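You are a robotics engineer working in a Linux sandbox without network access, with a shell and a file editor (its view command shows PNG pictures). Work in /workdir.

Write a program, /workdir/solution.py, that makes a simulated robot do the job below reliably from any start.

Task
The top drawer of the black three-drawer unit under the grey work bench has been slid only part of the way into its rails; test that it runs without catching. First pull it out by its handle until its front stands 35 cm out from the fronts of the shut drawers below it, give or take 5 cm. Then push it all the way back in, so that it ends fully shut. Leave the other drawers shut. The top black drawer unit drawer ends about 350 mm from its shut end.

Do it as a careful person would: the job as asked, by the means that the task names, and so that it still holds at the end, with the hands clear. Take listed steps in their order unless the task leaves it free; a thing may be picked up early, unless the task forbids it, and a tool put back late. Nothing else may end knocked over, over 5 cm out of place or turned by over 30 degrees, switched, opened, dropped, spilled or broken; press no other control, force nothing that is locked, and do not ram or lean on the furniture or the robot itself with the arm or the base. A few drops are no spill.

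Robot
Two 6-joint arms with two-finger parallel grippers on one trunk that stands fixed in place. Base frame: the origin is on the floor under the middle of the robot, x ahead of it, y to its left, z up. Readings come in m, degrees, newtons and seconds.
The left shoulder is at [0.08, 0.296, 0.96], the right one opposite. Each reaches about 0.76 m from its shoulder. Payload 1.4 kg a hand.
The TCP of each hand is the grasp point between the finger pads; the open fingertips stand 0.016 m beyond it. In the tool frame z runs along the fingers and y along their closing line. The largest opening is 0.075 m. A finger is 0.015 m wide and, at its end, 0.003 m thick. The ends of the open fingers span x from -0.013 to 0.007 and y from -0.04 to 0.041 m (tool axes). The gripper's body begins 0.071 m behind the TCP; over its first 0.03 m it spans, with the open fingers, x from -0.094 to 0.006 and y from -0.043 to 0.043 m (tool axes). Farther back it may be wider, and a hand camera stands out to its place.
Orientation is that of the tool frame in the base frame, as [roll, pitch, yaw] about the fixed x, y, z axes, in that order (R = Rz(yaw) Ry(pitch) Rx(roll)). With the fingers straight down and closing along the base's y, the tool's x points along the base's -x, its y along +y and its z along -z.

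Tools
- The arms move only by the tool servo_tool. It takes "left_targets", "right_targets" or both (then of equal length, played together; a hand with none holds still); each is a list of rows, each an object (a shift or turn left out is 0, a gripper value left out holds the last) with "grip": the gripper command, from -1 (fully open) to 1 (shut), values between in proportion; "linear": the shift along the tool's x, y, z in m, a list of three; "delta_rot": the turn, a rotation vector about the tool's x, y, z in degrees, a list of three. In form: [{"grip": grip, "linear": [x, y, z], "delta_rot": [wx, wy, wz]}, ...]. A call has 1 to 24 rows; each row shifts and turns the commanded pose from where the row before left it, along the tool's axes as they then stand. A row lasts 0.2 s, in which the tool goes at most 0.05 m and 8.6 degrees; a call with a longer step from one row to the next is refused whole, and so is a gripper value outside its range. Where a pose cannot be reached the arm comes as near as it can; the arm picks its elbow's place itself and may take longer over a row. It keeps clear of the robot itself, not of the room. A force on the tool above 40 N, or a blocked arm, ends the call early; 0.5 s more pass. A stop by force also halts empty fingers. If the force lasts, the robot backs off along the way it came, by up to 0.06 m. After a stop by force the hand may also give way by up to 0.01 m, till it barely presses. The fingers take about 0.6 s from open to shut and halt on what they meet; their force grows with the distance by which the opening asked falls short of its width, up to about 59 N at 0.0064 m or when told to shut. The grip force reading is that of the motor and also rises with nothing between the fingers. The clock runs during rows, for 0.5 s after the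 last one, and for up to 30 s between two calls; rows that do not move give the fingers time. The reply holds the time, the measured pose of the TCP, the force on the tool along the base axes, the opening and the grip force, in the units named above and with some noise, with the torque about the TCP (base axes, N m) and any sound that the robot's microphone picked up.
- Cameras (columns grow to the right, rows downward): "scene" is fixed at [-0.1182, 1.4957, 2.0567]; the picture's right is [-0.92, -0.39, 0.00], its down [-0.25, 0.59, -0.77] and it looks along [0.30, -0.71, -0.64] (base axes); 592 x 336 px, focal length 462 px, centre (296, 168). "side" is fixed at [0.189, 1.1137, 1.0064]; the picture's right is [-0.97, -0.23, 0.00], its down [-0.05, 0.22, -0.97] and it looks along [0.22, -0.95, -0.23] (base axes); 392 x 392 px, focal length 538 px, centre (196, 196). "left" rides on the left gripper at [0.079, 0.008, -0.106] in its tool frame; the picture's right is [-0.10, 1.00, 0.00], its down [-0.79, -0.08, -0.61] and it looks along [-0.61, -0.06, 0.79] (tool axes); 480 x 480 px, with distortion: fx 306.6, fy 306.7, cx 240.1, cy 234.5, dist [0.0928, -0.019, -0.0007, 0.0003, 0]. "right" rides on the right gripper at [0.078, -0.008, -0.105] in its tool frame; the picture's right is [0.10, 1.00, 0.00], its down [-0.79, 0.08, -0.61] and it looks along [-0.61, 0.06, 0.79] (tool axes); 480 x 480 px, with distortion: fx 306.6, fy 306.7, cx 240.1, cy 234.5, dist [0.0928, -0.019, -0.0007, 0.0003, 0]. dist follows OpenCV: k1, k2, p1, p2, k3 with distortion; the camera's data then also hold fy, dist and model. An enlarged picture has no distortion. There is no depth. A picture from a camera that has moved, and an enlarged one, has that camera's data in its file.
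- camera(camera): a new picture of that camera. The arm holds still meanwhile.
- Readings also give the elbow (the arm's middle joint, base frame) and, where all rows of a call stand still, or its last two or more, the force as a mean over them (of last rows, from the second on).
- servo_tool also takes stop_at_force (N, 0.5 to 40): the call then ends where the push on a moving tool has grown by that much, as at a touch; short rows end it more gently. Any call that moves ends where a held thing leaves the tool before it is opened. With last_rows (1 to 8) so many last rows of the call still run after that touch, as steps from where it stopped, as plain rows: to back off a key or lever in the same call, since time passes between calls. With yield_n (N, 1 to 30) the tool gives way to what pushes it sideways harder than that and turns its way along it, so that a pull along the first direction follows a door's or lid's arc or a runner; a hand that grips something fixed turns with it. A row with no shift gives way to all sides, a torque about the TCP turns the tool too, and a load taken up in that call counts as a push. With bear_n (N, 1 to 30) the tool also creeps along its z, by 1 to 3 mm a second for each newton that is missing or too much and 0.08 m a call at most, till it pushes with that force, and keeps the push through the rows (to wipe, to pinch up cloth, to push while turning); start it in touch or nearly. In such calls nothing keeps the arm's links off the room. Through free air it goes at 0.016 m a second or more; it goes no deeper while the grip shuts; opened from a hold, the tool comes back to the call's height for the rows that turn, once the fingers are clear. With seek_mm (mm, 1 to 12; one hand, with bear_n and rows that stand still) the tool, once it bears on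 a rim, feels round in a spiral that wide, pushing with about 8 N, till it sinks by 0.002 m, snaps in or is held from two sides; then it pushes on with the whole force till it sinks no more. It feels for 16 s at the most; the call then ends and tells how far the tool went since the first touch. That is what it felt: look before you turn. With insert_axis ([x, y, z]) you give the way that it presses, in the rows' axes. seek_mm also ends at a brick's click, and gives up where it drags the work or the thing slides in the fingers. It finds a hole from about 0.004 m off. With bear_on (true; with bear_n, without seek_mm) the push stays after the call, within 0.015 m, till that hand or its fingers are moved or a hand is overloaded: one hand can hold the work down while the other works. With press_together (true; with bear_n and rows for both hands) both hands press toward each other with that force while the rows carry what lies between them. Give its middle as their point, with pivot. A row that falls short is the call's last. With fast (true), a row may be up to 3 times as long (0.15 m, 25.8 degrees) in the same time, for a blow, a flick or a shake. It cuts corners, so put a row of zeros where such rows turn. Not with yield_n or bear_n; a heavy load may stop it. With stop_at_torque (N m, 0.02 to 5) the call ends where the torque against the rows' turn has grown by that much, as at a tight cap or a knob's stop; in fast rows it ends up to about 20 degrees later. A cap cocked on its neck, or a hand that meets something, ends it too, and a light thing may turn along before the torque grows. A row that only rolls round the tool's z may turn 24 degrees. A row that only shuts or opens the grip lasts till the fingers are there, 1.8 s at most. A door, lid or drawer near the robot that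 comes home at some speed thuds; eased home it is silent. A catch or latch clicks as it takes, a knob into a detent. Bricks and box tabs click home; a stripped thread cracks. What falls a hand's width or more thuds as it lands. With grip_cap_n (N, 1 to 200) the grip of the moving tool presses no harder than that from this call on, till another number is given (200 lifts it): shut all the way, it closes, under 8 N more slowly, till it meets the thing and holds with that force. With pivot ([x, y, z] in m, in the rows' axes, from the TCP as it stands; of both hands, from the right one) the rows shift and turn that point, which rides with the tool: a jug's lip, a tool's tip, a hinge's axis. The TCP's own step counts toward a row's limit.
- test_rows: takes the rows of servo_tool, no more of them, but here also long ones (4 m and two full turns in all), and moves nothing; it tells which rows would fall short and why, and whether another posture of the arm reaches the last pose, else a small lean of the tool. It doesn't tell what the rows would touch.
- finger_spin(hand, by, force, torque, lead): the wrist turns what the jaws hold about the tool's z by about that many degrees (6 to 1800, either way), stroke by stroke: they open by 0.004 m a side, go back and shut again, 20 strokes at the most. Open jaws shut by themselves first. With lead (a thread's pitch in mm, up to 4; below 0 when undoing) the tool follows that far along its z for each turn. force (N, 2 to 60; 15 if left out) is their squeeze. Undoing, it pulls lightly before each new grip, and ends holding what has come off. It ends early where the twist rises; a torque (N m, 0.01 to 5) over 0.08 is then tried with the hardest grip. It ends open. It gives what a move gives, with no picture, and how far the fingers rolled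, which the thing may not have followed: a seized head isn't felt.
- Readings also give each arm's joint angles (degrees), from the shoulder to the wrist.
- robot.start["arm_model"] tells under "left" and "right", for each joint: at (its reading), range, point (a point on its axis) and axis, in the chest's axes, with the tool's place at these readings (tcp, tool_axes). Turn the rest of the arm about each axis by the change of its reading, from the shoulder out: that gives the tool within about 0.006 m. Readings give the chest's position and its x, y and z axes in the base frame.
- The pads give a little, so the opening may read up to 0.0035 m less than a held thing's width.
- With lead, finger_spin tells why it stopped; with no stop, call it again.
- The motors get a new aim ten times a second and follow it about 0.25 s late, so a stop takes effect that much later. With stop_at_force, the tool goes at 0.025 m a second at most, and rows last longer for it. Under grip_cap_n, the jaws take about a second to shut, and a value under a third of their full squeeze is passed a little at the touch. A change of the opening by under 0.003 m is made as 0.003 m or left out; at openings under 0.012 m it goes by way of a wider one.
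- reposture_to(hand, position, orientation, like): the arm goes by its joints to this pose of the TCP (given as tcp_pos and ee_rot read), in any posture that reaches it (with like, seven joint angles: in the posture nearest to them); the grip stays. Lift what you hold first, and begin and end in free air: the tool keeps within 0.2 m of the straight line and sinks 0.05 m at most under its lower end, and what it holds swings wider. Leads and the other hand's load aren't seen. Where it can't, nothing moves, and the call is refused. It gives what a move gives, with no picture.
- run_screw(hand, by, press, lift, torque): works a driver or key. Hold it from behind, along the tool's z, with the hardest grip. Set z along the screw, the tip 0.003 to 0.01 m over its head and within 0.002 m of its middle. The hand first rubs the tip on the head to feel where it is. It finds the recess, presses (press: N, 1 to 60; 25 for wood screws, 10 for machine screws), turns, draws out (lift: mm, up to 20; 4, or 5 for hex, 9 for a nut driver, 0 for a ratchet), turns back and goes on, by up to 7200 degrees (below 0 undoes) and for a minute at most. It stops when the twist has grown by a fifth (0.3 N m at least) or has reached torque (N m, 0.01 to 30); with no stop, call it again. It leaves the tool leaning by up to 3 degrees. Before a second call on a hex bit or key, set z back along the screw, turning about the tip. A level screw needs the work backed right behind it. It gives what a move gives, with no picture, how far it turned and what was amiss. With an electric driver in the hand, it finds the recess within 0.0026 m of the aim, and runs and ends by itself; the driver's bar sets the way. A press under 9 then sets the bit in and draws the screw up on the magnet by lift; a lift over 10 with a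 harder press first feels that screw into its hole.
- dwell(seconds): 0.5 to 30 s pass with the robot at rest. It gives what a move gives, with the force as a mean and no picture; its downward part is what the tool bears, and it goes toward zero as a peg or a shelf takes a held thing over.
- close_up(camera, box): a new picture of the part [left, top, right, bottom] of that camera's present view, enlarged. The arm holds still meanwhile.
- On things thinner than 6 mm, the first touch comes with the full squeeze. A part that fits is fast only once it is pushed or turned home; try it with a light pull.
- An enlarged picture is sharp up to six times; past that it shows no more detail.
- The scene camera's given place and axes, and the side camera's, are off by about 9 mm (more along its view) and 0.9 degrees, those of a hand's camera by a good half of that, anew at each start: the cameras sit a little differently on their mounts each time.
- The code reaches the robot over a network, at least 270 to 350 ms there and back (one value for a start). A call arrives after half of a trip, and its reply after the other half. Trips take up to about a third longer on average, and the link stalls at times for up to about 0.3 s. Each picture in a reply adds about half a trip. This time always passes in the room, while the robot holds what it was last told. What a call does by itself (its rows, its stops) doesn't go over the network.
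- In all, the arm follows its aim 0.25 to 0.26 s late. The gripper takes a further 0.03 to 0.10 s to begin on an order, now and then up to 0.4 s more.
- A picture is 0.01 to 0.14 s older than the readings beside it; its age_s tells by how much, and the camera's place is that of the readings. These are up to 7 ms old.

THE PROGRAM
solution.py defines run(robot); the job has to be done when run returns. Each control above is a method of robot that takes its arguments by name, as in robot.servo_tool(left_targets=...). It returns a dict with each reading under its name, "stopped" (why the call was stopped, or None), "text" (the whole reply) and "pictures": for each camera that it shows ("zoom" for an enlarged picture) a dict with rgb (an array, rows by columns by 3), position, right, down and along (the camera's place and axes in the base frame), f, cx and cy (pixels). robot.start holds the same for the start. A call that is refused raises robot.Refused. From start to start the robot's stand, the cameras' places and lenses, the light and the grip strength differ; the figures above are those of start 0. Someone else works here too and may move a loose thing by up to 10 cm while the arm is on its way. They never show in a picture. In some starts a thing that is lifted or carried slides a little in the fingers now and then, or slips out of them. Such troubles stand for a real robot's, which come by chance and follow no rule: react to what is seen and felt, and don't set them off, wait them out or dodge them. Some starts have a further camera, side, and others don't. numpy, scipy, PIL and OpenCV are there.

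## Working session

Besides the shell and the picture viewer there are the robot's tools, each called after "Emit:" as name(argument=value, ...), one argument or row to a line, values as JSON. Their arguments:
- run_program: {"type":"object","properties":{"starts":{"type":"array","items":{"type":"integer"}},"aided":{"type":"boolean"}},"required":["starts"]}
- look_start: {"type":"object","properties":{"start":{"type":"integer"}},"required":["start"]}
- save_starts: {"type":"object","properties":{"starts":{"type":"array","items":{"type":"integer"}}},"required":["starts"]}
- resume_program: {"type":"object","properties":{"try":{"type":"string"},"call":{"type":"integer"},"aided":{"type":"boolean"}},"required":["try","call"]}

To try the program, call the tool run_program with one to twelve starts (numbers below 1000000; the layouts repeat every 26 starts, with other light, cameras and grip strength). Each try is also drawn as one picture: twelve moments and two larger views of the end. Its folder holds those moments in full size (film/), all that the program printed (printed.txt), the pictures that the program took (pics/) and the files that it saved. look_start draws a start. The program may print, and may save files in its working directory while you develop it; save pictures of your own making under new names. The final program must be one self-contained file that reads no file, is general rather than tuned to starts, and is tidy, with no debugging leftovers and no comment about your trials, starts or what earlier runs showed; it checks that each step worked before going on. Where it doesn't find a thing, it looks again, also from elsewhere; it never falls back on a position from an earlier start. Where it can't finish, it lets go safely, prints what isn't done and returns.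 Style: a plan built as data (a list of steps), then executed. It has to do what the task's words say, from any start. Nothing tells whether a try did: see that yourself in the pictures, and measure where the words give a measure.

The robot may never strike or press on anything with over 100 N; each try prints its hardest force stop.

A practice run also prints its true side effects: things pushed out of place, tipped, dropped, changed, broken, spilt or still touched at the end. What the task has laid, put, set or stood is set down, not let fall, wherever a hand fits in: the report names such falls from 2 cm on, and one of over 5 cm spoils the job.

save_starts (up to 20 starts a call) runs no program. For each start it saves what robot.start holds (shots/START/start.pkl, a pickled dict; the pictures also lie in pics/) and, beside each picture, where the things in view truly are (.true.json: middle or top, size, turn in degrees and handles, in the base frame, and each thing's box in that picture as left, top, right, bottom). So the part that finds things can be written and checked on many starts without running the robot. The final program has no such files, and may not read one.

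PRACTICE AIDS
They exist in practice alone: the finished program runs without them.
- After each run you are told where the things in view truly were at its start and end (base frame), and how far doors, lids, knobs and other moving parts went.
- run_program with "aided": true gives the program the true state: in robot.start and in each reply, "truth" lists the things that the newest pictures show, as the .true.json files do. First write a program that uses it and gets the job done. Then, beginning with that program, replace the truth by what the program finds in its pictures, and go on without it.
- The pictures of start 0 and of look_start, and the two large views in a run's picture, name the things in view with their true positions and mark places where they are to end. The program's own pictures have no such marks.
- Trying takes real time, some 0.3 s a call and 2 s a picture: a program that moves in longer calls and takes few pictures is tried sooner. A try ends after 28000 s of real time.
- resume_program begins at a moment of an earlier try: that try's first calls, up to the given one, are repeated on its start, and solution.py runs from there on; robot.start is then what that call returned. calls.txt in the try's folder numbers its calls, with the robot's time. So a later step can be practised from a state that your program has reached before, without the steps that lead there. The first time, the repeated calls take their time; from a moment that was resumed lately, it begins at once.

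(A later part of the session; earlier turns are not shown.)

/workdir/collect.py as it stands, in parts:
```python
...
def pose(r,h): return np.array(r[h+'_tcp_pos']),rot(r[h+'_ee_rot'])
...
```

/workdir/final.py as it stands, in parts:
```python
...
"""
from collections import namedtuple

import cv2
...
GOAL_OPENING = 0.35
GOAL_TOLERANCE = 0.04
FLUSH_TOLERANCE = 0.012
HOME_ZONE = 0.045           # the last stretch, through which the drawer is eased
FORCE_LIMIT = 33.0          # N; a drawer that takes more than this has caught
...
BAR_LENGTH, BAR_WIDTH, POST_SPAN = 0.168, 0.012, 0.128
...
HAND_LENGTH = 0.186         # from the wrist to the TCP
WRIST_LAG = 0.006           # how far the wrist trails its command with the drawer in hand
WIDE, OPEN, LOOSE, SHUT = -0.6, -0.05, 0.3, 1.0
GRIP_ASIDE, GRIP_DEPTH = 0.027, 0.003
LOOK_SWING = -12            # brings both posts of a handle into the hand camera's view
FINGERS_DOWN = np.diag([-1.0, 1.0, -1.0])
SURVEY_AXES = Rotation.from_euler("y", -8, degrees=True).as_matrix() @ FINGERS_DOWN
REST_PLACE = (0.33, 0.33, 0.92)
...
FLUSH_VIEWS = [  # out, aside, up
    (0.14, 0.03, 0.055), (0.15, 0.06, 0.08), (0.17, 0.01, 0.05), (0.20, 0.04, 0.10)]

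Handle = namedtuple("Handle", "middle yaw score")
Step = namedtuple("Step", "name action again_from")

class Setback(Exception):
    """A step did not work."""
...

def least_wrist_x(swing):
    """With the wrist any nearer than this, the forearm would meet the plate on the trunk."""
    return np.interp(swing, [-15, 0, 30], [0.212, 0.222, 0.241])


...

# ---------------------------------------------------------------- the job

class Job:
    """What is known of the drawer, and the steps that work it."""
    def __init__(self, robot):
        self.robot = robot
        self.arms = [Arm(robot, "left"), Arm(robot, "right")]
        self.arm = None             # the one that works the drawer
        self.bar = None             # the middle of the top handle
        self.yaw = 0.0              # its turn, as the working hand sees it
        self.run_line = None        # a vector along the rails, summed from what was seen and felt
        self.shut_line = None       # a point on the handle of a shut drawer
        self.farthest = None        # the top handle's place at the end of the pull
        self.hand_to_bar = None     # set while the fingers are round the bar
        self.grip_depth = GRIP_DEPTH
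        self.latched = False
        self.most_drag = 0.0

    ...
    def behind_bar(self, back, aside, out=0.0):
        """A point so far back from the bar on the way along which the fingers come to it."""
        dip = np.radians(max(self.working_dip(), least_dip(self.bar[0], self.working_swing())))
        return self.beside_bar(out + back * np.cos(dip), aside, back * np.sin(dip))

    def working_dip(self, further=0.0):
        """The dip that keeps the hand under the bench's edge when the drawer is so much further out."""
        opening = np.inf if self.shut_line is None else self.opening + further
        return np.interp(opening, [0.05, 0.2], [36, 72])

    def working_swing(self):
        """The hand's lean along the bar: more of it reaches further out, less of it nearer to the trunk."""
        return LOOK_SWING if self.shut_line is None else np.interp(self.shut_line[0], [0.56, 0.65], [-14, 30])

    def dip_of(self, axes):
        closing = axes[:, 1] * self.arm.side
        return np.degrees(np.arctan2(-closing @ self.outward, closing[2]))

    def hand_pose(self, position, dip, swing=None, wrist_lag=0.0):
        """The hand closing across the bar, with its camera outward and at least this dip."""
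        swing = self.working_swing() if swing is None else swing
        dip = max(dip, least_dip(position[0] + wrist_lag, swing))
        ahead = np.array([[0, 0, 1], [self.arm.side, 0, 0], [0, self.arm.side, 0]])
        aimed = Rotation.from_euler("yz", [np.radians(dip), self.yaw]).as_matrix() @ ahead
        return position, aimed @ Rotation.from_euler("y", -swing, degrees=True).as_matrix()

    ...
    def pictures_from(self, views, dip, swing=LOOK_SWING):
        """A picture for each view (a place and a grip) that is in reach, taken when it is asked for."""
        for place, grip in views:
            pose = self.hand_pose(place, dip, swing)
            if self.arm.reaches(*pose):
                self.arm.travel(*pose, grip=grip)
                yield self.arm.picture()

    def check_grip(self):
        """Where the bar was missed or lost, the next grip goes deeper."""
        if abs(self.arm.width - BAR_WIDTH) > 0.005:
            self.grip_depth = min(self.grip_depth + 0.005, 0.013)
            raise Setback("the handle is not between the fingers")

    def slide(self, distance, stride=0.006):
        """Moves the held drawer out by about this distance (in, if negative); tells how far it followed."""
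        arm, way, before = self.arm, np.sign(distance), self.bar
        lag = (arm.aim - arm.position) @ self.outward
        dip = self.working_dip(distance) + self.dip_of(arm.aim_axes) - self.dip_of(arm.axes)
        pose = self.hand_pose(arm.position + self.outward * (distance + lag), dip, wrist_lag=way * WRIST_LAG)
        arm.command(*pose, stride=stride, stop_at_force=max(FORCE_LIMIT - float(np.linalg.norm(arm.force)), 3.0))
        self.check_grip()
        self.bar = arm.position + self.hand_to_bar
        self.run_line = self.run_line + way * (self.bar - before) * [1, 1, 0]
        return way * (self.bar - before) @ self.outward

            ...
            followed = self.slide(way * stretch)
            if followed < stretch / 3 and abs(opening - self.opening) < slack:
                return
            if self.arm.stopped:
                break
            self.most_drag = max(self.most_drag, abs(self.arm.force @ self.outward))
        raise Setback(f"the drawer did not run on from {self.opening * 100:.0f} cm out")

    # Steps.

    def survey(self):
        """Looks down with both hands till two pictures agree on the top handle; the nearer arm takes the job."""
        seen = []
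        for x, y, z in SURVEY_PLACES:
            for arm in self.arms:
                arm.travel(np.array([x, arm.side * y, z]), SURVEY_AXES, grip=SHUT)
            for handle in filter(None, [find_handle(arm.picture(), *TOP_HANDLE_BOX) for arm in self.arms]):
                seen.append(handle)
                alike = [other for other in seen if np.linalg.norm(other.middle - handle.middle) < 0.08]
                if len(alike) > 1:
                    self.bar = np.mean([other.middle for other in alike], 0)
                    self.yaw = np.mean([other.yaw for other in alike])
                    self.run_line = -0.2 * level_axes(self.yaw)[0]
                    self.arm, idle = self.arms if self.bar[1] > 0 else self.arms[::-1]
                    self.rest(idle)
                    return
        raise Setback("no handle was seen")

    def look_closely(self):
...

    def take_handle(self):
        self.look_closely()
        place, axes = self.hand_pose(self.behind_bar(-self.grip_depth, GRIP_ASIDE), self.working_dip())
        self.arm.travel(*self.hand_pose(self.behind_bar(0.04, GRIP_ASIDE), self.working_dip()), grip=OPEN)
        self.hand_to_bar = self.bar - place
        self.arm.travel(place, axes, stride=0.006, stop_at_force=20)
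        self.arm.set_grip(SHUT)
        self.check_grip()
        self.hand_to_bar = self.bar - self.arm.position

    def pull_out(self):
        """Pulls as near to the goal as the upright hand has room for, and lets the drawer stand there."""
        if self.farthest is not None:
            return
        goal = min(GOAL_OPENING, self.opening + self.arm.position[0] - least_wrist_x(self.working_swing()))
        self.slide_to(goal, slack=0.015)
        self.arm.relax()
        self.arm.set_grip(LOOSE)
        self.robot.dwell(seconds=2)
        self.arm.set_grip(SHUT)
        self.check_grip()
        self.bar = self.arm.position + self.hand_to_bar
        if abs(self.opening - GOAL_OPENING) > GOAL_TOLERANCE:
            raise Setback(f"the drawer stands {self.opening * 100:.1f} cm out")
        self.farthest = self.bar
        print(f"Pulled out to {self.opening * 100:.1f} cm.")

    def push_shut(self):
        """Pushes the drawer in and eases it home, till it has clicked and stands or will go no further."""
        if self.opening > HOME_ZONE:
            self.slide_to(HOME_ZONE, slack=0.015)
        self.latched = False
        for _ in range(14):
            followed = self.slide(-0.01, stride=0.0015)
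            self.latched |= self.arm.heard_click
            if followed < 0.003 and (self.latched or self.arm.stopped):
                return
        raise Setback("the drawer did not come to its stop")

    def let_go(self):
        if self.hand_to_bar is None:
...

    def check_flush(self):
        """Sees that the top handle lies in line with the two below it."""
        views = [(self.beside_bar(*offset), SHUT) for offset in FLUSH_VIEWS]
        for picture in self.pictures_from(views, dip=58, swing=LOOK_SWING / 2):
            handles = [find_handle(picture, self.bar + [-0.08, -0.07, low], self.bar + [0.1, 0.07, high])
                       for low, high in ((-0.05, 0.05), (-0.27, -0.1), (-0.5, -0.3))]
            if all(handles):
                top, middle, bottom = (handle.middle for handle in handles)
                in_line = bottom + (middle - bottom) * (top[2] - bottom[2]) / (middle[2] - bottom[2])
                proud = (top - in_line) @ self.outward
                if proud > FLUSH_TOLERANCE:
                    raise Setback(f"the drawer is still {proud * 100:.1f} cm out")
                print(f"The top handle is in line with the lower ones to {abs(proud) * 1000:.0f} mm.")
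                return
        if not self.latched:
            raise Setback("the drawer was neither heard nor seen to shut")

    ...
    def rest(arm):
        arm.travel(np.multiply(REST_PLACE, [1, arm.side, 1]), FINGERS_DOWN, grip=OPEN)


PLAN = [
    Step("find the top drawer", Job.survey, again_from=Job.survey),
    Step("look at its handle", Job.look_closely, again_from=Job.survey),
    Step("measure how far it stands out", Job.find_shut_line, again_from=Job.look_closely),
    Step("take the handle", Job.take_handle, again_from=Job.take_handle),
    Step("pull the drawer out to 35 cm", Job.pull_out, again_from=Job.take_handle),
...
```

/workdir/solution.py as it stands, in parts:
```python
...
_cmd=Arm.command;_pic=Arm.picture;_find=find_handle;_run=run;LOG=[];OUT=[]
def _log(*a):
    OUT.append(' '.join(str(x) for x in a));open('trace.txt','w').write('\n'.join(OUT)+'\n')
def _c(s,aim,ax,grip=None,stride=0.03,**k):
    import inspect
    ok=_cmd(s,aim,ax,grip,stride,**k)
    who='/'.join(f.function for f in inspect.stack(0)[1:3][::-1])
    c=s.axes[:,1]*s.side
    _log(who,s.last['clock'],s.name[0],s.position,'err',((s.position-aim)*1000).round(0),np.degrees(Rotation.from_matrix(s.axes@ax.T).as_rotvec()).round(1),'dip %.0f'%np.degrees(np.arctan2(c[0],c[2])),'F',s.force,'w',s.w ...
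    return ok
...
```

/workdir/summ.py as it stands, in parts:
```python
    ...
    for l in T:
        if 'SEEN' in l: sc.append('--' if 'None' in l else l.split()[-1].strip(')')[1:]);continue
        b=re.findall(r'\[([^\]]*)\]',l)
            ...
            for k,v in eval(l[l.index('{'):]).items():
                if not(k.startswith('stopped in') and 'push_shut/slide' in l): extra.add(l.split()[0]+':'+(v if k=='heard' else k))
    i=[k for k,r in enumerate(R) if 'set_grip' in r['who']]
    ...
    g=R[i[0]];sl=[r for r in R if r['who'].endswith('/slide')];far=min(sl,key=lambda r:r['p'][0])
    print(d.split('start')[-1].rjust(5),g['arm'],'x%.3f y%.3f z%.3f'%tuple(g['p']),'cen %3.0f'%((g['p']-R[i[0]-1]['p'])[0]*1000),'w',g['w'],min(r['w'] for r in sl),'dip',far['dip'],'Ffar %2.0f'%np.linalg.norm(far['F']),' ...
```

View /tmp/a.png

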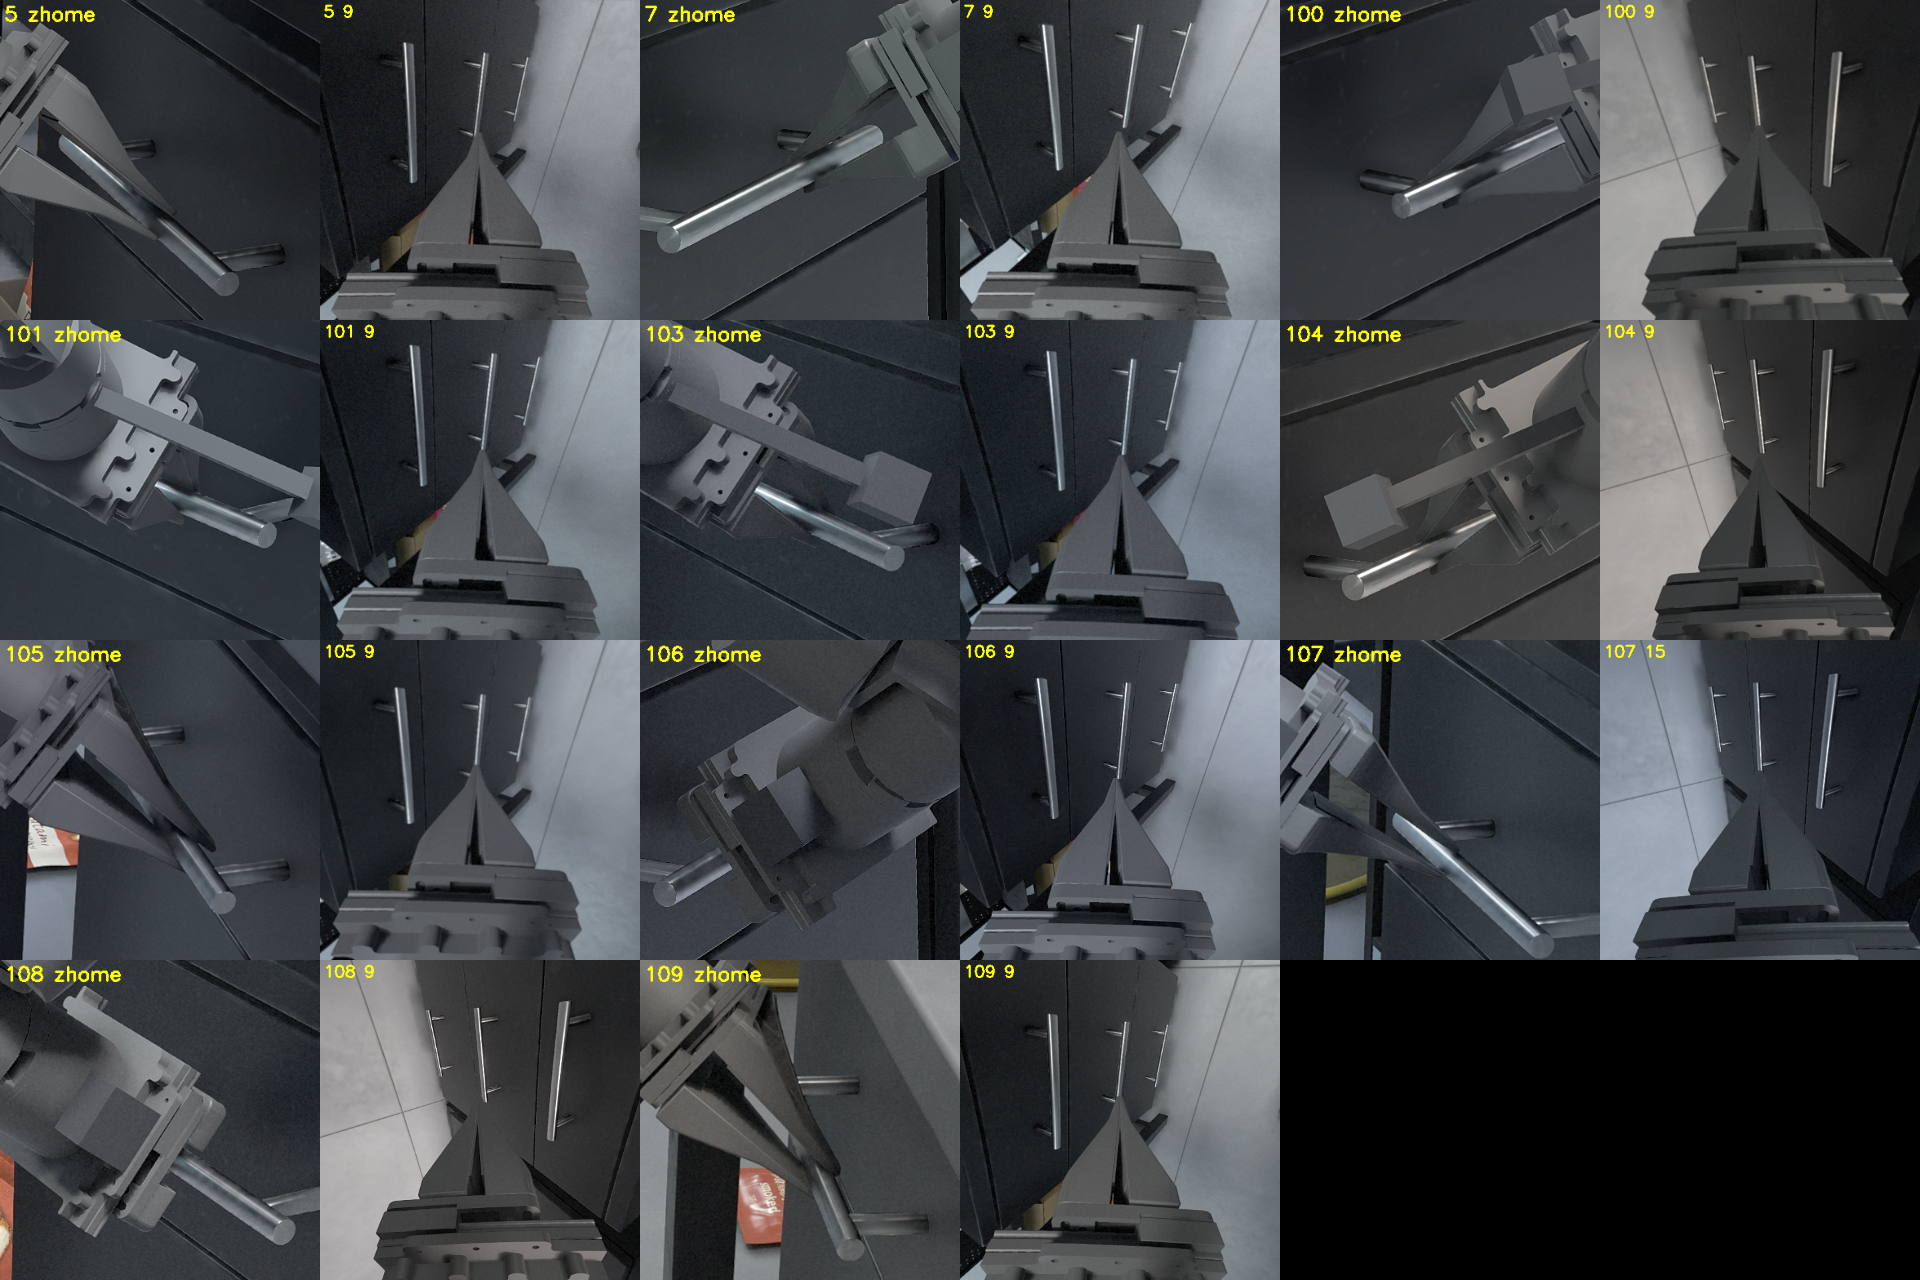

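```bash
cd /workdir && python3 - <<'EOF'
s=open('final.py').read()
def rep(a,b):
    global s
    assert s.count(a)==1,(s.count(a),a)
    s=s.replace(a,b)
rep("from collections import namedtuple\n","import re\nfrom collections import namedtuple\n")
rep("GOAL_TOLERANCE = 0.04\n","GOAL_TOLERANCE = 0.045\nSIGHT_ERROR = 0.02          # of an opening as the camera measures it\n")
rep("WIDE, OPEN, LOOSE, SHUT = -0.6, -0.05, 0.3, 1.0","WIDE, READY, OPEN, LOOSE, SHUT = -0.6, -0.28, 0.0, 0.3, 1.0")
rep("GRIP_ASIDE, GRIP_DEPTH = 0.027, 0.003","GRIP_ASIDE, GRIP_DEPTH = 0.025, 0.011")
rep("min(self.grip_depth + 0.005, 0.013)","min(self.grip_depth + 0.005, GRIP_DEPTH + 0.01)")
rep("(0.14, 0.03, 0.055), (0.15, 0.06, 0.08), (0.17, 0.01, 0.05), (0.20, 0.04, 0.10)]","(0.16, 0.04, 0.07), (0.19, 0.01, 0.06), (0.15, 0.08, 0.08), (0.21, 0.04, 0.12)]")
rep("swing=LOOK_SWING / 2","swing=-3")
a=s.index("def least_wrist_x(swing)");b=s.index("# ---------------------------------------------------------------- the job")
s=s[:a]+'''def straight_way(start, end, stride):
    """The poses from start to end, at most this stride and 7 degrees apart."""
    shift, turn = end.position - start.position, Rotation.from_matrix(start.axes.T @ end.axes).as_rotvec()
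    count = int(np.ceil(max(1, np.linalg.norm(shift) / stride, np.degrees(np.linalg.norm(turn)) / 7)))
    return [Pose(start.position + part * shift, start.axes @ Rotation.from_rotvec(part * turn).as_matrix())
            for part in np.linspace(0, 1, count + 1)]


def rows_along(way):
    """The rows of servo_tool that lead through these poses."""
    return [{"linear": (here.axes.T @ (there.position - here.position)).tolist(),
             "delta_rot": np.degrees(Rotation.from_matrix(here.axes.T @ there.axes).as_rotvec()).tolist()}
            for here, there in zip(way, way[1:])]


class Arm:
    """One arm, with its last readings and its aim: the pose that it was last told to take."""

    def __init__(self, robot, name):
        self.robot, self.name = robot, name
        self.side = 1 if name == "left" else -1
        self.read(robot.start)
        self.aim = self.pose

    def read(self, reply):
        self.position = np.array(reply[f"{self.name}_tcp_pos"], float)
        self.axes = Rotation.from_euler("xyz", reply[f"{self.name}_ee_rot"], degrees=True).as_matrix()
        self.pose = Pose(self.position, self.axes)
        self.force = np.array(reply[f"{self.name}_force"], float)
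        self.width = reply[f"{self.name}_grip_width"]
        self.heard_click = "click" in str(reply.get("heard"))
        short = re.search(r"out of reach.*?row (\\d+)", reply["text"])
        self.short_row = int(short[1]) if short else None
        self.stopped = bool(reply.get("stopped") or short)

    def picture(self):
        return self.robot.camera(camera=self.name)["pictures"][self.name]

    def test(self, way):
        """What the robot says of this way, without moving."""
        return self.robot.test_rows(**{f"{self.name}_targets": rows_along(way)[:MOST_ROWS]})["text"]

    def command(self, aim, grip=None, stride=FREE_STRIDE, **limits):
        """Takes the aim to a new pose, or as far as the arm gets."""
        way = straight_way(self.aim, aim, stride)
        rows = rows_along(way)
        if grip is not None:
            rows[0]["grip"] = grip
        for first in range(0, len(rows), MOST_ROWS):
            self.read(self.robot.servo_tool(**{f"{self.name}_targets": rows[first:first + MOST_ROWS]}, **limits))
            if self.stopped:
                self.aim = way[first + self.short_row - 1] if self.short_row else self.pose
                return
        self.aim = aim

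    def aim_for(self, pose):
        """The aim that brings the hand to this pose, if it goes on trailing as it does now."""
        return Pose(self.aim.position + pose.position - self.position, pose.axes @ self.axes.T @ self.aim.axes)

    def reaches(self, pose):
        return "fall short" not in self.test(straight_way(self.aim, self.aim_for(pose), FREE_STRIDE))

    def clears_trunk(self, aim):
        """Whether the way to this aim, and a little further toward the trunk, keeps the arm off it."""
        further = Pose(aim.position - [0.004, 0, 0], aim.axes)
        return "robot's body" not in self.test(straight_way(self.aim, aim, SLOW_STRIDE) + [further])

    def travel(self, pose, **how):
        """Goes to a pose through free air."""
        self.command(self.aim_for(pose), **how)
        if np.linalg.norm(self.position - self.aim.position) > MOST_TRAIL:
            self.aim = self.pose
        if self.stopped or np.linalg.norm(self.position - pose.position) > 2 * MOST_TRAIL:
            raise Setback(f"the {self.name} hand did not get to {np.round(pose.position, 3)}")

    def set_grip(self, grip):
        self.command(self.aim, grip)

    def relax(self):
        """Stops pulling or pushing on what the hand holds."""
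        self.command(self.pose, stride=SLOW_STRIDE)


'''+s[b:]
rep('''WIDE, READY''','''MOST_TRAIL = 0.018          # how far the hand can trail its command in free air
MOST_ROWS = 24
FREE_STRIDE, SLOW_STRIDE, HOME_STRIDE = 0.03, 0.006, 0.0015
WIDE, READY''')
rep('''Step = namedtuple(''','''Pose = namedtuple("Pose", "position axes")
Step = namedtuple(''')
rep('''        self.grip_depth = GRIP_DEPTH
''','''        self.grip_depth = GRIP_DEPTH
        self.trunk_margin = 0.0     # grows where the robot finds a way too near its trunk
''')
rep('''    def dip_of(self, axes):''','''    def room_at(self, x, swing):
        """How far this x lies beyond the nearest place of the wrist that keeps the forearm off the trunk."""
        return x - np.interp(swing, [-15, 0, 30], [0.212, 0.222, 0.241]) - self.trunk_margin

    def least_dip(self, x, swing):
        return np.degrees(np.arccos(np.clip(self.room_at(x, swing) / HAND_LENGTH, -1, 1)))

    def dip_of(self, axes):''')
rep(" least_dip(self.bar[0]"," self.least_dip(self.bar[0]")
rep(" least_dip(position[0]"," self.least_dip(position[0]")
rep('''return position, aimed @ Rotation.from_euler("y", -swing, degrees=True).as_matrix()''','''return Pose(position, aimed @ Rotation.from_euler("y", -swing, degrees=True).as_matrix())''')
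rep("self.arm.reaches(*pose)","self.arm.reaches(pose)");rep("self.arm.travel(*pose, grip=grip)","self.arm.travel(pose, grip=grip)")
a=s.index("    def slide(self");b=s.index("    # Steps.")
s=s[:a]+'''    def sliding_aim(self, distance):
        """The aim for a further stretch: it keeps the pull along the rails and drops any across them."""
        arm = self.arm
        place = arm.position + self.outward * (distance + (arm.aim.position - arm.position) @ self.outward)
        dip = self.working_dip(distance) + self.dip_of(arm.aim.axes) - self.dip_of(arm.axes)
        while self.trunk_margin < 0.03:
            aim = self.hand_pose(place, dip, wrist_lag=np.sign(distance) * WRIST_LAG)
            if arm.clears_trunk(aim):
                return aim
            self.trunk_margin += 0.002
        self.trunk_margin = 0.0
        raise Setback("the arm has no room")

    def slide(self, distance, stride=SLOW_STRIDE):
        """Moves the held drawer out by about this distance (in, if negative); tells how far it followed."""
        spare_force = max(FORCE_LIMIT - float(np.linalg.norm(self.arm.force)), 3.0)
        self.arm.command(self.sliding_aim(distance), stride=stride, stop_at_force=spare_force)
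        before, self.bar = self.bar, self.arm.position + self.hand_to_bar
        self.check_grip()
        run = np.sign(distance) * (self.bar - before) * [1, 1, 0]
        self.run_line = self.run_line + run
        return run @ self.outward

    def slide_to(self, opening):
        """Moves the held drawer to this opening, or as near to it as the upright hand has room for."""
        def left():
            return min(opening - self.opening, self.room_at(self.arm.position[0], self.working_swing()))

        sense = np.sign(opening - self.opening)
        for _ in range(14):
            stretch = min(sense * left(), 0.05)
            if stretch < 0.004:
                return
            if self.slide(sense * stretch) < stretch / 3 and abs(left()) < 0.015:
                return
            if self.arm.stopped:
                break
            self.most_drag = max(self.most_drag, abs(self.arm.force @ self.outward))
        raise Setback(f"the drawer did not run on from {self.opening * 100:.0f} cm out")

'''+s[b:]
s=s.replace("        run = np.sign","        shift = np.sign").replace("self.run_line + run\n","self.run_line + shift\n").replace("return run @","return shift @")
rep("arm.travel(np.array([x, arm.side * y, z]), SURVEY_AXES, grip=SHUT)","arm.travel(Pose(np.array([x, arm.side * y, z]), SURVEY_AXES), grip=SHUT)")
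a=s.index("    def take_handle(self");b=s.index("    def check_flush")
s=s[:a]+'''    def take_handle(self):
        self.look_closely()
        over_bar, round_bar = (self.hand_pose(self.behind_bar(back, GRIP_ASIDE), self.working_dip())
                               for back in (0.04, -self.grip_depth))
        self.arm.travel(over_bar, grip=READY)
        self.hand_to_bar = self.bar - round_bar.position
        self.arm.travel(round_bar, stride=SLOW_STRIDE, stop_at_force=20)
        self.arm.set_grip(SHUT)
        self.check_grip()
        self.hand_to_bar = self.bar - self.arm.position

    def pull_out(self):
        """Pulls the drawer out and lets it stand there by itself, unless that has been done."""
        if self.farthest is not None:
            return
        self.slide_to(GOAL_OPENING)
        self.arm.relax()
        self.arm.set_grip(LOOSE)
        self.robot.dwell(seconds=2)
        self.arm.set_grip(SHUT)
        self.check_grip()
        self.bar = self.arm.position + self.hand_to_bar
        if abs(self.opening - GOAL_OPENING) > GOAL_TOLERANCE + SIGHT_ERROR:
            raise Setback(f"the drawer stands {self.opening * 100:.1f} cm out")
        self.farthest = self.bar
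        print(f"Pulled out to {self.opening * 100:.1f} cm.")

    def push_shut(self):
        """Pushes the drawer in and eases it home: on to the click and a little more, or till it goes no further."""
        if self.opening > HOME_ZONE:
            self.slide_to(HOME_ZONE)
        for _ in range(14):
            followed = self.slide(-0.01, HOME_STRIDE)
            self.latched = self.arm.heard_click
            if self.latched and not self.arm.stopped:
                self.slide(-0.008, HOME_STRIDE)
            if self.latched or (self.arm.stopped and followed < 0.003):
                return
        raise Setback("the drawer did not come to its stop")

    def let_go(self):
        if self.hand_to_bar is None:
            return
        self.arm.relax()
        self.arm.set_grip(OPEN)
        if self.arm.width < 2 * BAR_WIDTH:
            raise Setback("the fingers did not open")
        away = self.arm.position + self.behind_bar(0.1, 0) - self.bar
        self.arm.travel(self.hand_pose(away, self.dip_of(self.arm.axes)), stride=FREE_STRIDE / 2)
        self.hand_to_bar = None

'''+s[b:]
rep("arm.travel(np.multiply(REST_PLACE, [1, arm.side, 1]), FINGERS_DOWN, grip=OPEN)","arm.travel(Pose(np.multiply(REST_PLACE, [1, arm.side, 1]), FINGERS_DOWN), grip=OPEN)")
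open('final.py','w').write(s)
d=open('dbg.txt').read()
d=d.replace("def _c(s,aim,ax,grip=None","def _c(s,P,grip=None").replace("ok=_cmd(s,aim,ax,grip,stride,**k)","ok=_cmd(s,P,grip,stride,**k);aim,ax=P")
d+='''_w=Job.check_travel
def _ct(j):
    _log('#',j.trunk_margin,round(j.working_swing()));_w(j)
Job.check_travel=_ct;PLAN[8]=PLAN[8]._replace(action=_ct)
'''
open('dbg.txt','w').write(d)
t=open('summ.py').read()
t=t.replace("        if 'SEEN' in l:","        if l[0]=='#': sc.append(l);continue\n        if 'SEEN' in l:").replace("if not(k.startswith('stopped in') and 'push_shut/slide' in l):","if not((k.startswith('stopped in') or v=='click') and 'push_shut/slide' in l) and k!='stops so far':").replace("' '.join(sc)","'C'*sum('click' in r['l'] for r in R),' '.join(sc)")
open('summ.py','w').write(t)
EOF
cat final.py dbg.txt snaps.txt > solution.py; python3 -c "import final"
```

```text
(no output)
```

Emit:
run_program(
  starts=[102,107,5,7,100,110,111,112,113,114,115,116],
)

```text
start 102: the program ran to its end; ended at 87 s after 66 calls; force stops 0; side effects: none; picture: runs/013_start102/film.png
truly, at the start (base frame, m): top black drawer unit drawer middle [0.614, -0.03, 0.571], slid to 0.2 (shut 0.0, open 0.485); masking tape middle [0.578, -0.08, 0.565], turned -90.0 degrees
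truly, at the end (base frame, m): top black drawer unit drawer middle [0.814, -0.03, 0.571], slid to 0.0 (shut 0.0, open 0.485)
truly, parts that move: top black drawer unit drawer slides from 0 (shut) to 485 (open) mm: 200 at the start, -0 to 331.4 on the way, 0 at the end; middle black drawer unit drawer slides from 0 (shut) to 485 (open) mm: 0 at the start, 0 to 0 on the way, 0 at the end
The top drawer stands 20.1 cm out.
Pulled out to 33.5 cm.
The top handle is in line with the lower ones to 2 mm.
The drawer ran 33.8 cm to its stop; it took about 7 N at most.
Done: the top drawer ran out and back in, and is shut.

start 107: the program ran to its end; ended at 89 s after 62 calls; force stops 1, the hardest at 40 N; side effects: none; picture: runs/013_start107/film.png
truly, at the start (base frame, m): top black drawer unit drawer middle [0.714, 0.02, 0.571], slid to 0.2 (shut 0.0, open 0.485); masking tape middle [0.678, -0.03, 0.565], turned -90.0 degrees
truly, at the end (base frame, m): top black drawer unit drawer middle [0.914, 0.02, 0.571], slid to 0.0001 (shut 0.0, open 0.485)
truly, parts that move: top black drawer unit drawer slides from 0 (shut) to 485 (open) mm: 200 at the start, -0 to 334.3 on the way, 0.1 at the end; middle black drawer unit drawer slides from 0 (shut) to 485 (open) mm: 0 at the start, 0 to 0 on the way, 0 at the end
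The top drawer stands 20.9 cm out.
Pulled out to 34.6 cm.
The top handle is in line with the lower ones to 3 mm.
The drawer ran 33.5 cm to its stop; it took about 10 N at most.
Done: the top drawer ran out and back in, and is shut.

start 5: the program ran to its end; ended at 89 s after 62 calls; force stops 0; side effects: none; picture: runs/013_start5/film.png
truly, at the start (base frame, m): top black drawer unit drawer middle [0.614, -0.03, 0.571], slid to 0.2 (shut 0.0, open 0.485); masking tape middle [0.578, -0.08, 0.565], turned -90.0 degrees
truly, at the end (base frame, m): top black drawer unit drawer middle [0.814, -0.03, 0.571], slid to 0.0 (shut 0.0, open 0.485)
truly, parts that move: top black drawer unit drawer slides from 0 (shut) to 485 (open) mm: 200 at the start, -0 to 329.3 on the way, 0 at the end; middle black drawer unit drawer slides from 0 (shut) to 485 (open) mm: 0 at the start, 0 to 0 on the way, 0 at the end
The top drawer stands 20.9 cm out.
Pulled out to 34.2 cm.
The top handle is in line with the lower ones to 3 mm.
The drawer ran 33.9 cm to its stop; it took about 10 N at most.
Done: the top drawer ran out and back in, and is shut.

start 7: the program ran to its end; ended at 88 s after 64 calls; force stops 0; side effects: none; picture: runs/013_start7/film.png
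truly, at the start (base frame, m): top black drawer unit drawer middle [0.664, 0.02, 0.571], slid to 0.2 (shut 0.0, open 0.485); masking tape middle [0.628, -0.03, 0.565], turned -90.0 degrees
truly, at the end (base frame, m): top black drawer unit drawer middle [0.864, 0.02, 0.571], slid to 0.0001 (shut 0.0, open 0.485)
truly, parts that move: top black drawer unit drawer slides from 0 (shut) to 485 (open) mm: 200 at the start, -0 to 344.6 on the way, 0.1 at the end; middle black drawer unit drawer slides from 0 (shut) to 485 (open) mm: 0 at the start, 0 to 0 on the way, 0 at the end
The top drawer stands 19.8 cm out.
Pulled out to 34.6 cm.
The top handle is in line with the lower ones to 7 mm.
The drawer ran 34.9 cm to its stop; it took about 10 N at most.
Done: the top drawer ran out and back in, and is shut.

start 100: the program ran to its end; ended at 98 s after 70 calls; force stops 0; side effects: none; picture: runs/013_start100/film.png
truly, at the start (base frame, m): top black drawer unit drawer middle [0.664, 0.02, 0.571], slid to 0.2 (shut 0.0, open 0.485); masking tape middle [0.628, -0.03, 0.565], turned -90.0 degrees
truly, at the end (base frame, m): top black drawer unit drawer middle [0.864, 0.02, 0.571], slid to 0.0001 (shut 0.0, open 0.485)
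truly, parts that move: top black drawer unit drawer slides from 0 (shut) to 485 (open) mm: 200 at the start, 0 to 355.2 on the way, 0.1 at the end; middle black drawer unit drawer slides from 0 (shut) to 485 (open) mm: 0 at the start, 0 to 0 on the way, 0 at the end
The top drawer stands 19.2 cm out.
Pulled out to 34.7 cm.
The top handle is in line with the lower ones to 3 mm.
The drawer ran 36.9 cm to its stop; it took about 8 N at most.
Done: the top drawer ran out and back in, and is shut.

start 110: the program ran to its end; ended at 96 s after 66 calls; force stops 0; side effects: none; picture: runs/013_start110/film.png
truly, at the start (base frame, m): top black drawer unit drawer middle [0.714, 0.02, 0.571], slid to 0.2 (shut 0.0, open 0.485); masking tape middle [0.678, -0.03, 0.565], turned -90.0 degrees
truly, at the end (base frame, m): top black drawer unit drawer middle [0.914, 0.02, 0.571], slid to 0.0001 (shut 0.0, open 0.485)
truly, parts that move: top black drawer unit drawer slides from 0 (shut) to 485 (open) mm: 200 at the start, -0 to 360.9 on the way, 0.1 at the end; middle black drawer unit drawer slides from 0 (shut) to 485 (open) mm: 0 at the start, 0 to 0 on the way, 0 at the end
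The top drawer stands 19.2 cm out.
Pulled out to 35.3 cm.
The top handle is in line with the lower ones to 2 mm.
The drawer ran 36.7 cm to its stop; it took about 9 N at most.
Done: the top drawer ran out and back in, and is shut.

start 111: the program ran to its end; ended at 87 s after 64 calls; force stops 0; side effects: none; picture: runs/013_start111/film.png
truly, at the start (base frame, m): top black drawer unit drawer middle [0.664, 0.02, 0.571], slid to 0.2 (shut 0.0, open 0.485); masking tape middle [0.628, -0.03, 0.565], turned -90.0 degrees
truly, at the end (base frame, m): top black drawer unit drawer middle [0.864, 0.02, 0.571], slid to 0.0001 (shut 0.0, open 0.485)
truly, parts that move: top black drawer unit drawer slides from 0 (shut) to 485 (open) mm: 200 at the start, -0 to 345.1 on the way, 0.1 at the end; middle black drawer unit drawer slides from 0 (shut) to 485 (open) mm: 0 at the start, 0 to 0 on the way, 0 at the end
The top drawer stands 19.8 cm out.
Pulled out to 34.8 cm.
The top handle is in line with the lower ones to 7 mm.
The drawer ran 34.5 cm to its stop; it took about 8 N at most.
Done: the top drawer ran out and back in, and is shut.

start 112: the program ran to its end; ended at 90 s after 64 calls; force stops 0; side effects: none; picture: runs/013_start112/film.png
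truly, at the start (base frame, m): top black drawer unit drawer middle [0.614, -0.03, 0.571], slid to 0.2 (shut 0.0, open 0.485); masking tape middle [0.578, -0.08, 0.565], turned -90.0 degrees; trigger middle [0.861, -0.273, 0.945], turned to -0.0 degrees (shut 0.0, open 20.0)
truly, at the end (base frame, m): top black drawer unit drawer middle [0.814, -0.03, 0.571], slid to 0.0 (shut 0.0, open 0.485)
truly, parts that move: top black drawer unit drawer slides from 0 (shut) to 485 (open) mm: 200 at the start, -0 to 334.7 on the way, 0 at the end; trigger turns from 0 (shut) to 20 (open) degrees: -0 at the start, -0 to -0 on the way, -0 at the end; middle black drawer unit drawer slides from 0 (shut) to 485 (open) mm: 0 at the start, 0 to 0 on the way, 0 at the end
The top drawer stands 19.8 cm out.
Pulled out to 33.6 cm.
The top handle is in line with the lower ones to 1 mm.
The drawer ran 33.9 cm to its stop; it took about 7 N at most.
Done: the top drawer ran out and back in, and is shut.

start 113: the program ran to its end; ended at 98 s after 68 calls; force stops 0; side effects: none; picture: runs/013_start113/film.png
truly, at the start (base frame, m): top black drawer unit drawer middle [0.714, 0.02, 0.571], slid to 0.2 (shut 0.0, open 0.485); masking tape middle [0.678, -0.03, 0.565], turned -90.0 degrees
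truly, at the end (base frame, m): top black drawer unit drawer middle [0.914, 0.02, 0.571], slid to 0.0001 (shut 0.0, open 0.485)
truly, parts that move: top black drawer unit drawer slides from 0 (shut) to 485 (open) mm: 200 at the start, -0 to 352.7 on the way, 0.1 at the end; middle black drawer unit drawer slides from 0 (shut) to 485 (open) mm: 0 at the start, 0 to 0 on the way, 0 at the end
The top drawer stands 19.2 cm out.
Pulled out to 34.8 cm.
The top handle is in line with the lower ones to 5 mm.
The drawer ran 36.9 cm to its stop; it took about 9 N at most.
Done: the top drawer ran out and back in, and is shut.

start 114: the program ran to its end; ended at 100 s after 70 calls; force stops 0; side effects: none; picture: runs/013_start114/film.png
truly, at the start (base frame, m): top black drawer unit drawer middle [0.614, -0.03, 0.571], slid to 0.2 (shut 0.0, open 0.485); masking tape middle [0.578, -0.08, 0.565], turned -90.0 degrees
truly, at the end (base frame, m): top black drawer unit drawer middle [0.814, -0.03, 0.571], slid to 0.0001 (shut 0.0, open 0.485)
truly, parts that move: top black drawer unit drawer slides from 0 (shut) to 485 (open) mm: 200 at the start, -0 to 336.6 on the way, 0.1 at the end; middle black drawer unit drawer slides from 0 (shut) to 485 (open) mm: 0 at the start, 0 to 0 on the way, 0 at the end
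The top drawer stands 19.7 cm out.
Pulled out to 33.9 cm.
The top handle is in line with the lower ones to 4 mm.
The drawer ran 35.3 cm to its stop; it took about 8 N at most.
Done: the top drawer ran out and back in, and is shut.

start 115: the program ran to its end; ended at 96 s after 71 calls; force stops 0; side effects: none; picture: runs/013_start115/film.png
truly, at the start (base frame, m): top black drawer unit drawer middle [0.614, -0.03, 0.571], slid to 0.2 (shut 0.0, open 0.485); masking tape middle [0.578, -0.08, 0.565], turned -90.0 degrees
truly, at the end (base frame, m): top black drawer unit drawer middle [0.814, -0.03, 0.571], slid to 0.0 (shut 0.0, open 0.485)
truly, parts that move: top black drawer unit drawer slides from 0 (shut) to 485 (open) mm: 200 at the start, -0 to 339.5 on the way, 0 at the end; middle black drawer unit drawer slides from 0 (shut) to 485 (open) mm: 0 at the start, 0 to 0 on the way, 0 at the end
The top drawer stands 19.4 cm out.
Pulled out to 33.7 cm.
The top handle is in line with the lower ones to 3 mm.
The drawer ran 35.5 cm to its stop; it took about 10 N at most.
Done: the top drawer ran out and back in, and is shut.

start 116: the program ran to its end; ended at 85 s after 58 calls; force stops 0; side effects: none; picture: runs/013_start116/film.png
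truly, at the start (base frame, m): top black drawer unit drawer middle [0.714, 0.07, 0.571], slid to 0.2 (shut 0.0, open 0.485); masking tape middle [0.678, 0.02, 0.565], turned -90.0 degrees
truly, at the end (base frame, m): top black drawer unit drawer middle [0.914, 0.07, 0.571], slid to 0.0004 (shut 0.0, open 0.485)
truly, parts that move: top black drawer unit drawer slides from 0 (shut) to 485 (open) mm: 200 at the start, -0 to 327.9 on the way, 0.4 at the end; middle black drawer unit drawer slides from 0 (shut) to 485 (open) mm: 0 at the start, 0 to 0 on the way, 0 at the end
The top drawer stands 21.4 cm out.
Pulled out to 34.6 cm.
The top handle is in line with the lower ones to 4 mm.
The drawer ran 33.1 cm to its stop; it took about 8 N at most.
Done: the top drawer ran out and back in, and is shut.
```

```bash
cd /workdir && python3 summ.py runs/013_*; ls runs/013_start5
```

```text
  100 l x0.413 y0.069 z0.576 cen   4 w 0.0113 0.0107 dip 80 Ffar  6 Fmax 11 drift [-1. -3.] elb 43.0 C .72 .76 .78 .74 .77 .66 .59 .69 # 0.0 5 []
  102 r x0.359 y-0.046 z0.590 cen   4 w 0.0117 0.0113 dip 90 Ffar  8 Fmax 10 drift [-2.  3.] elb 49.0 C .67 .67 .77 .77 .79 .63 .75 .72 # 0.008 -14 []
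  107 l x0.456 y0.045 z0.597 cen   3 w 0.0115 0.0115 dip 72 Ffar  9 Fmax 16 drift [ 1. -2.] elb 56.0 C .75 .76 .75 .73 .75 .63 .72 .69 # 0.0 30 []
  110 l x0.466 y0.050 z0.576 cen  -5 w 0.0121 0.0117 dip 74 Ffar  6 Fmax 14 drift [-2. -4.] elb 39.0 C .76 .76 .76 .75 .74 .58 .73 .71 # 0.0 30 []
  111 r x0.418 y-0.008 z0.589 cen  -5 w 0.0121 0.0117 dip 80 Ffar  4 Fmax 15 drift [  9. -11.] elb 52.0 C .68 .69 .77 .77 .79 .54 .78 .73 # 0.0 19 []
  112 r x0.355 y-0.035 z0.592 cen   1 w 0.0118 0.0118 dip 91 Ffar  6 Fmax 12 drift [-3.  4.] elb 43.0 C .7 .68 .74 .73 .79 .65 .74 .7 # 0.004 -14 []
  113 l x0.462 y0.033 z0.579 cen   9 w 0.011 0.0104 dip 73 Ffar  4 Fmax 16 drift [5. 5.] elb 36.0 C .75 .79 .74 .69 .76 .62 .72 .7 # 0.0 29 []
  114 r x0.371 y-0.060 z0.577 cen  -3 w 0.0101 0.0092 dip 87 Ffar  7 Fmax 16 drift [ 1. -3.] elb 46.0 C .68 .71 .8 .75 .79 .64 .78 .69 # 0.004 -9 []
  115 r x0.373 y-0.063 z0.578 cen  -2 w 0.0102 0.0094 dip 87 Ffar  8 Fmax 16 drift [ 4. -6.] elb 43.0 C .66 .73 .8 .75 .77 .59 .77 .7 # 0.006 -11 []
  116 l x0.463 y0.069 z0.593 cen  -0 w 0.0116 0.0116 dip 72 Ffar  5 Fmax 15 drift [2. 7.] elb 59.0 C .76 .76 .74 .7 .76 .56 .73 .67 # 0.0 30 []
    5 r x0.349 y-0.039 z0.593 cen   2 w 0.0117 0.0117 dip 90 Ffar  4 Fmax 16 drift [-4.  5.] elb 37.0 C .66 .68 .76 .7 .78 .61 .73 .69 # 0.0 -14 []
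    7 r x0.418 y-0.016 z0.583 cen  -5 w 0.0121 0.0117 dip 78 Ffar  5 Fmax 18 drift [ 4. -8.] elb 51.0 C .71 .76 .79 .74 .76 .55 .76 .71 # 0.0 17 []
calls.txt
film
film.png
log.pkl
pics
printed.txt
solution.py
trace.txt
```

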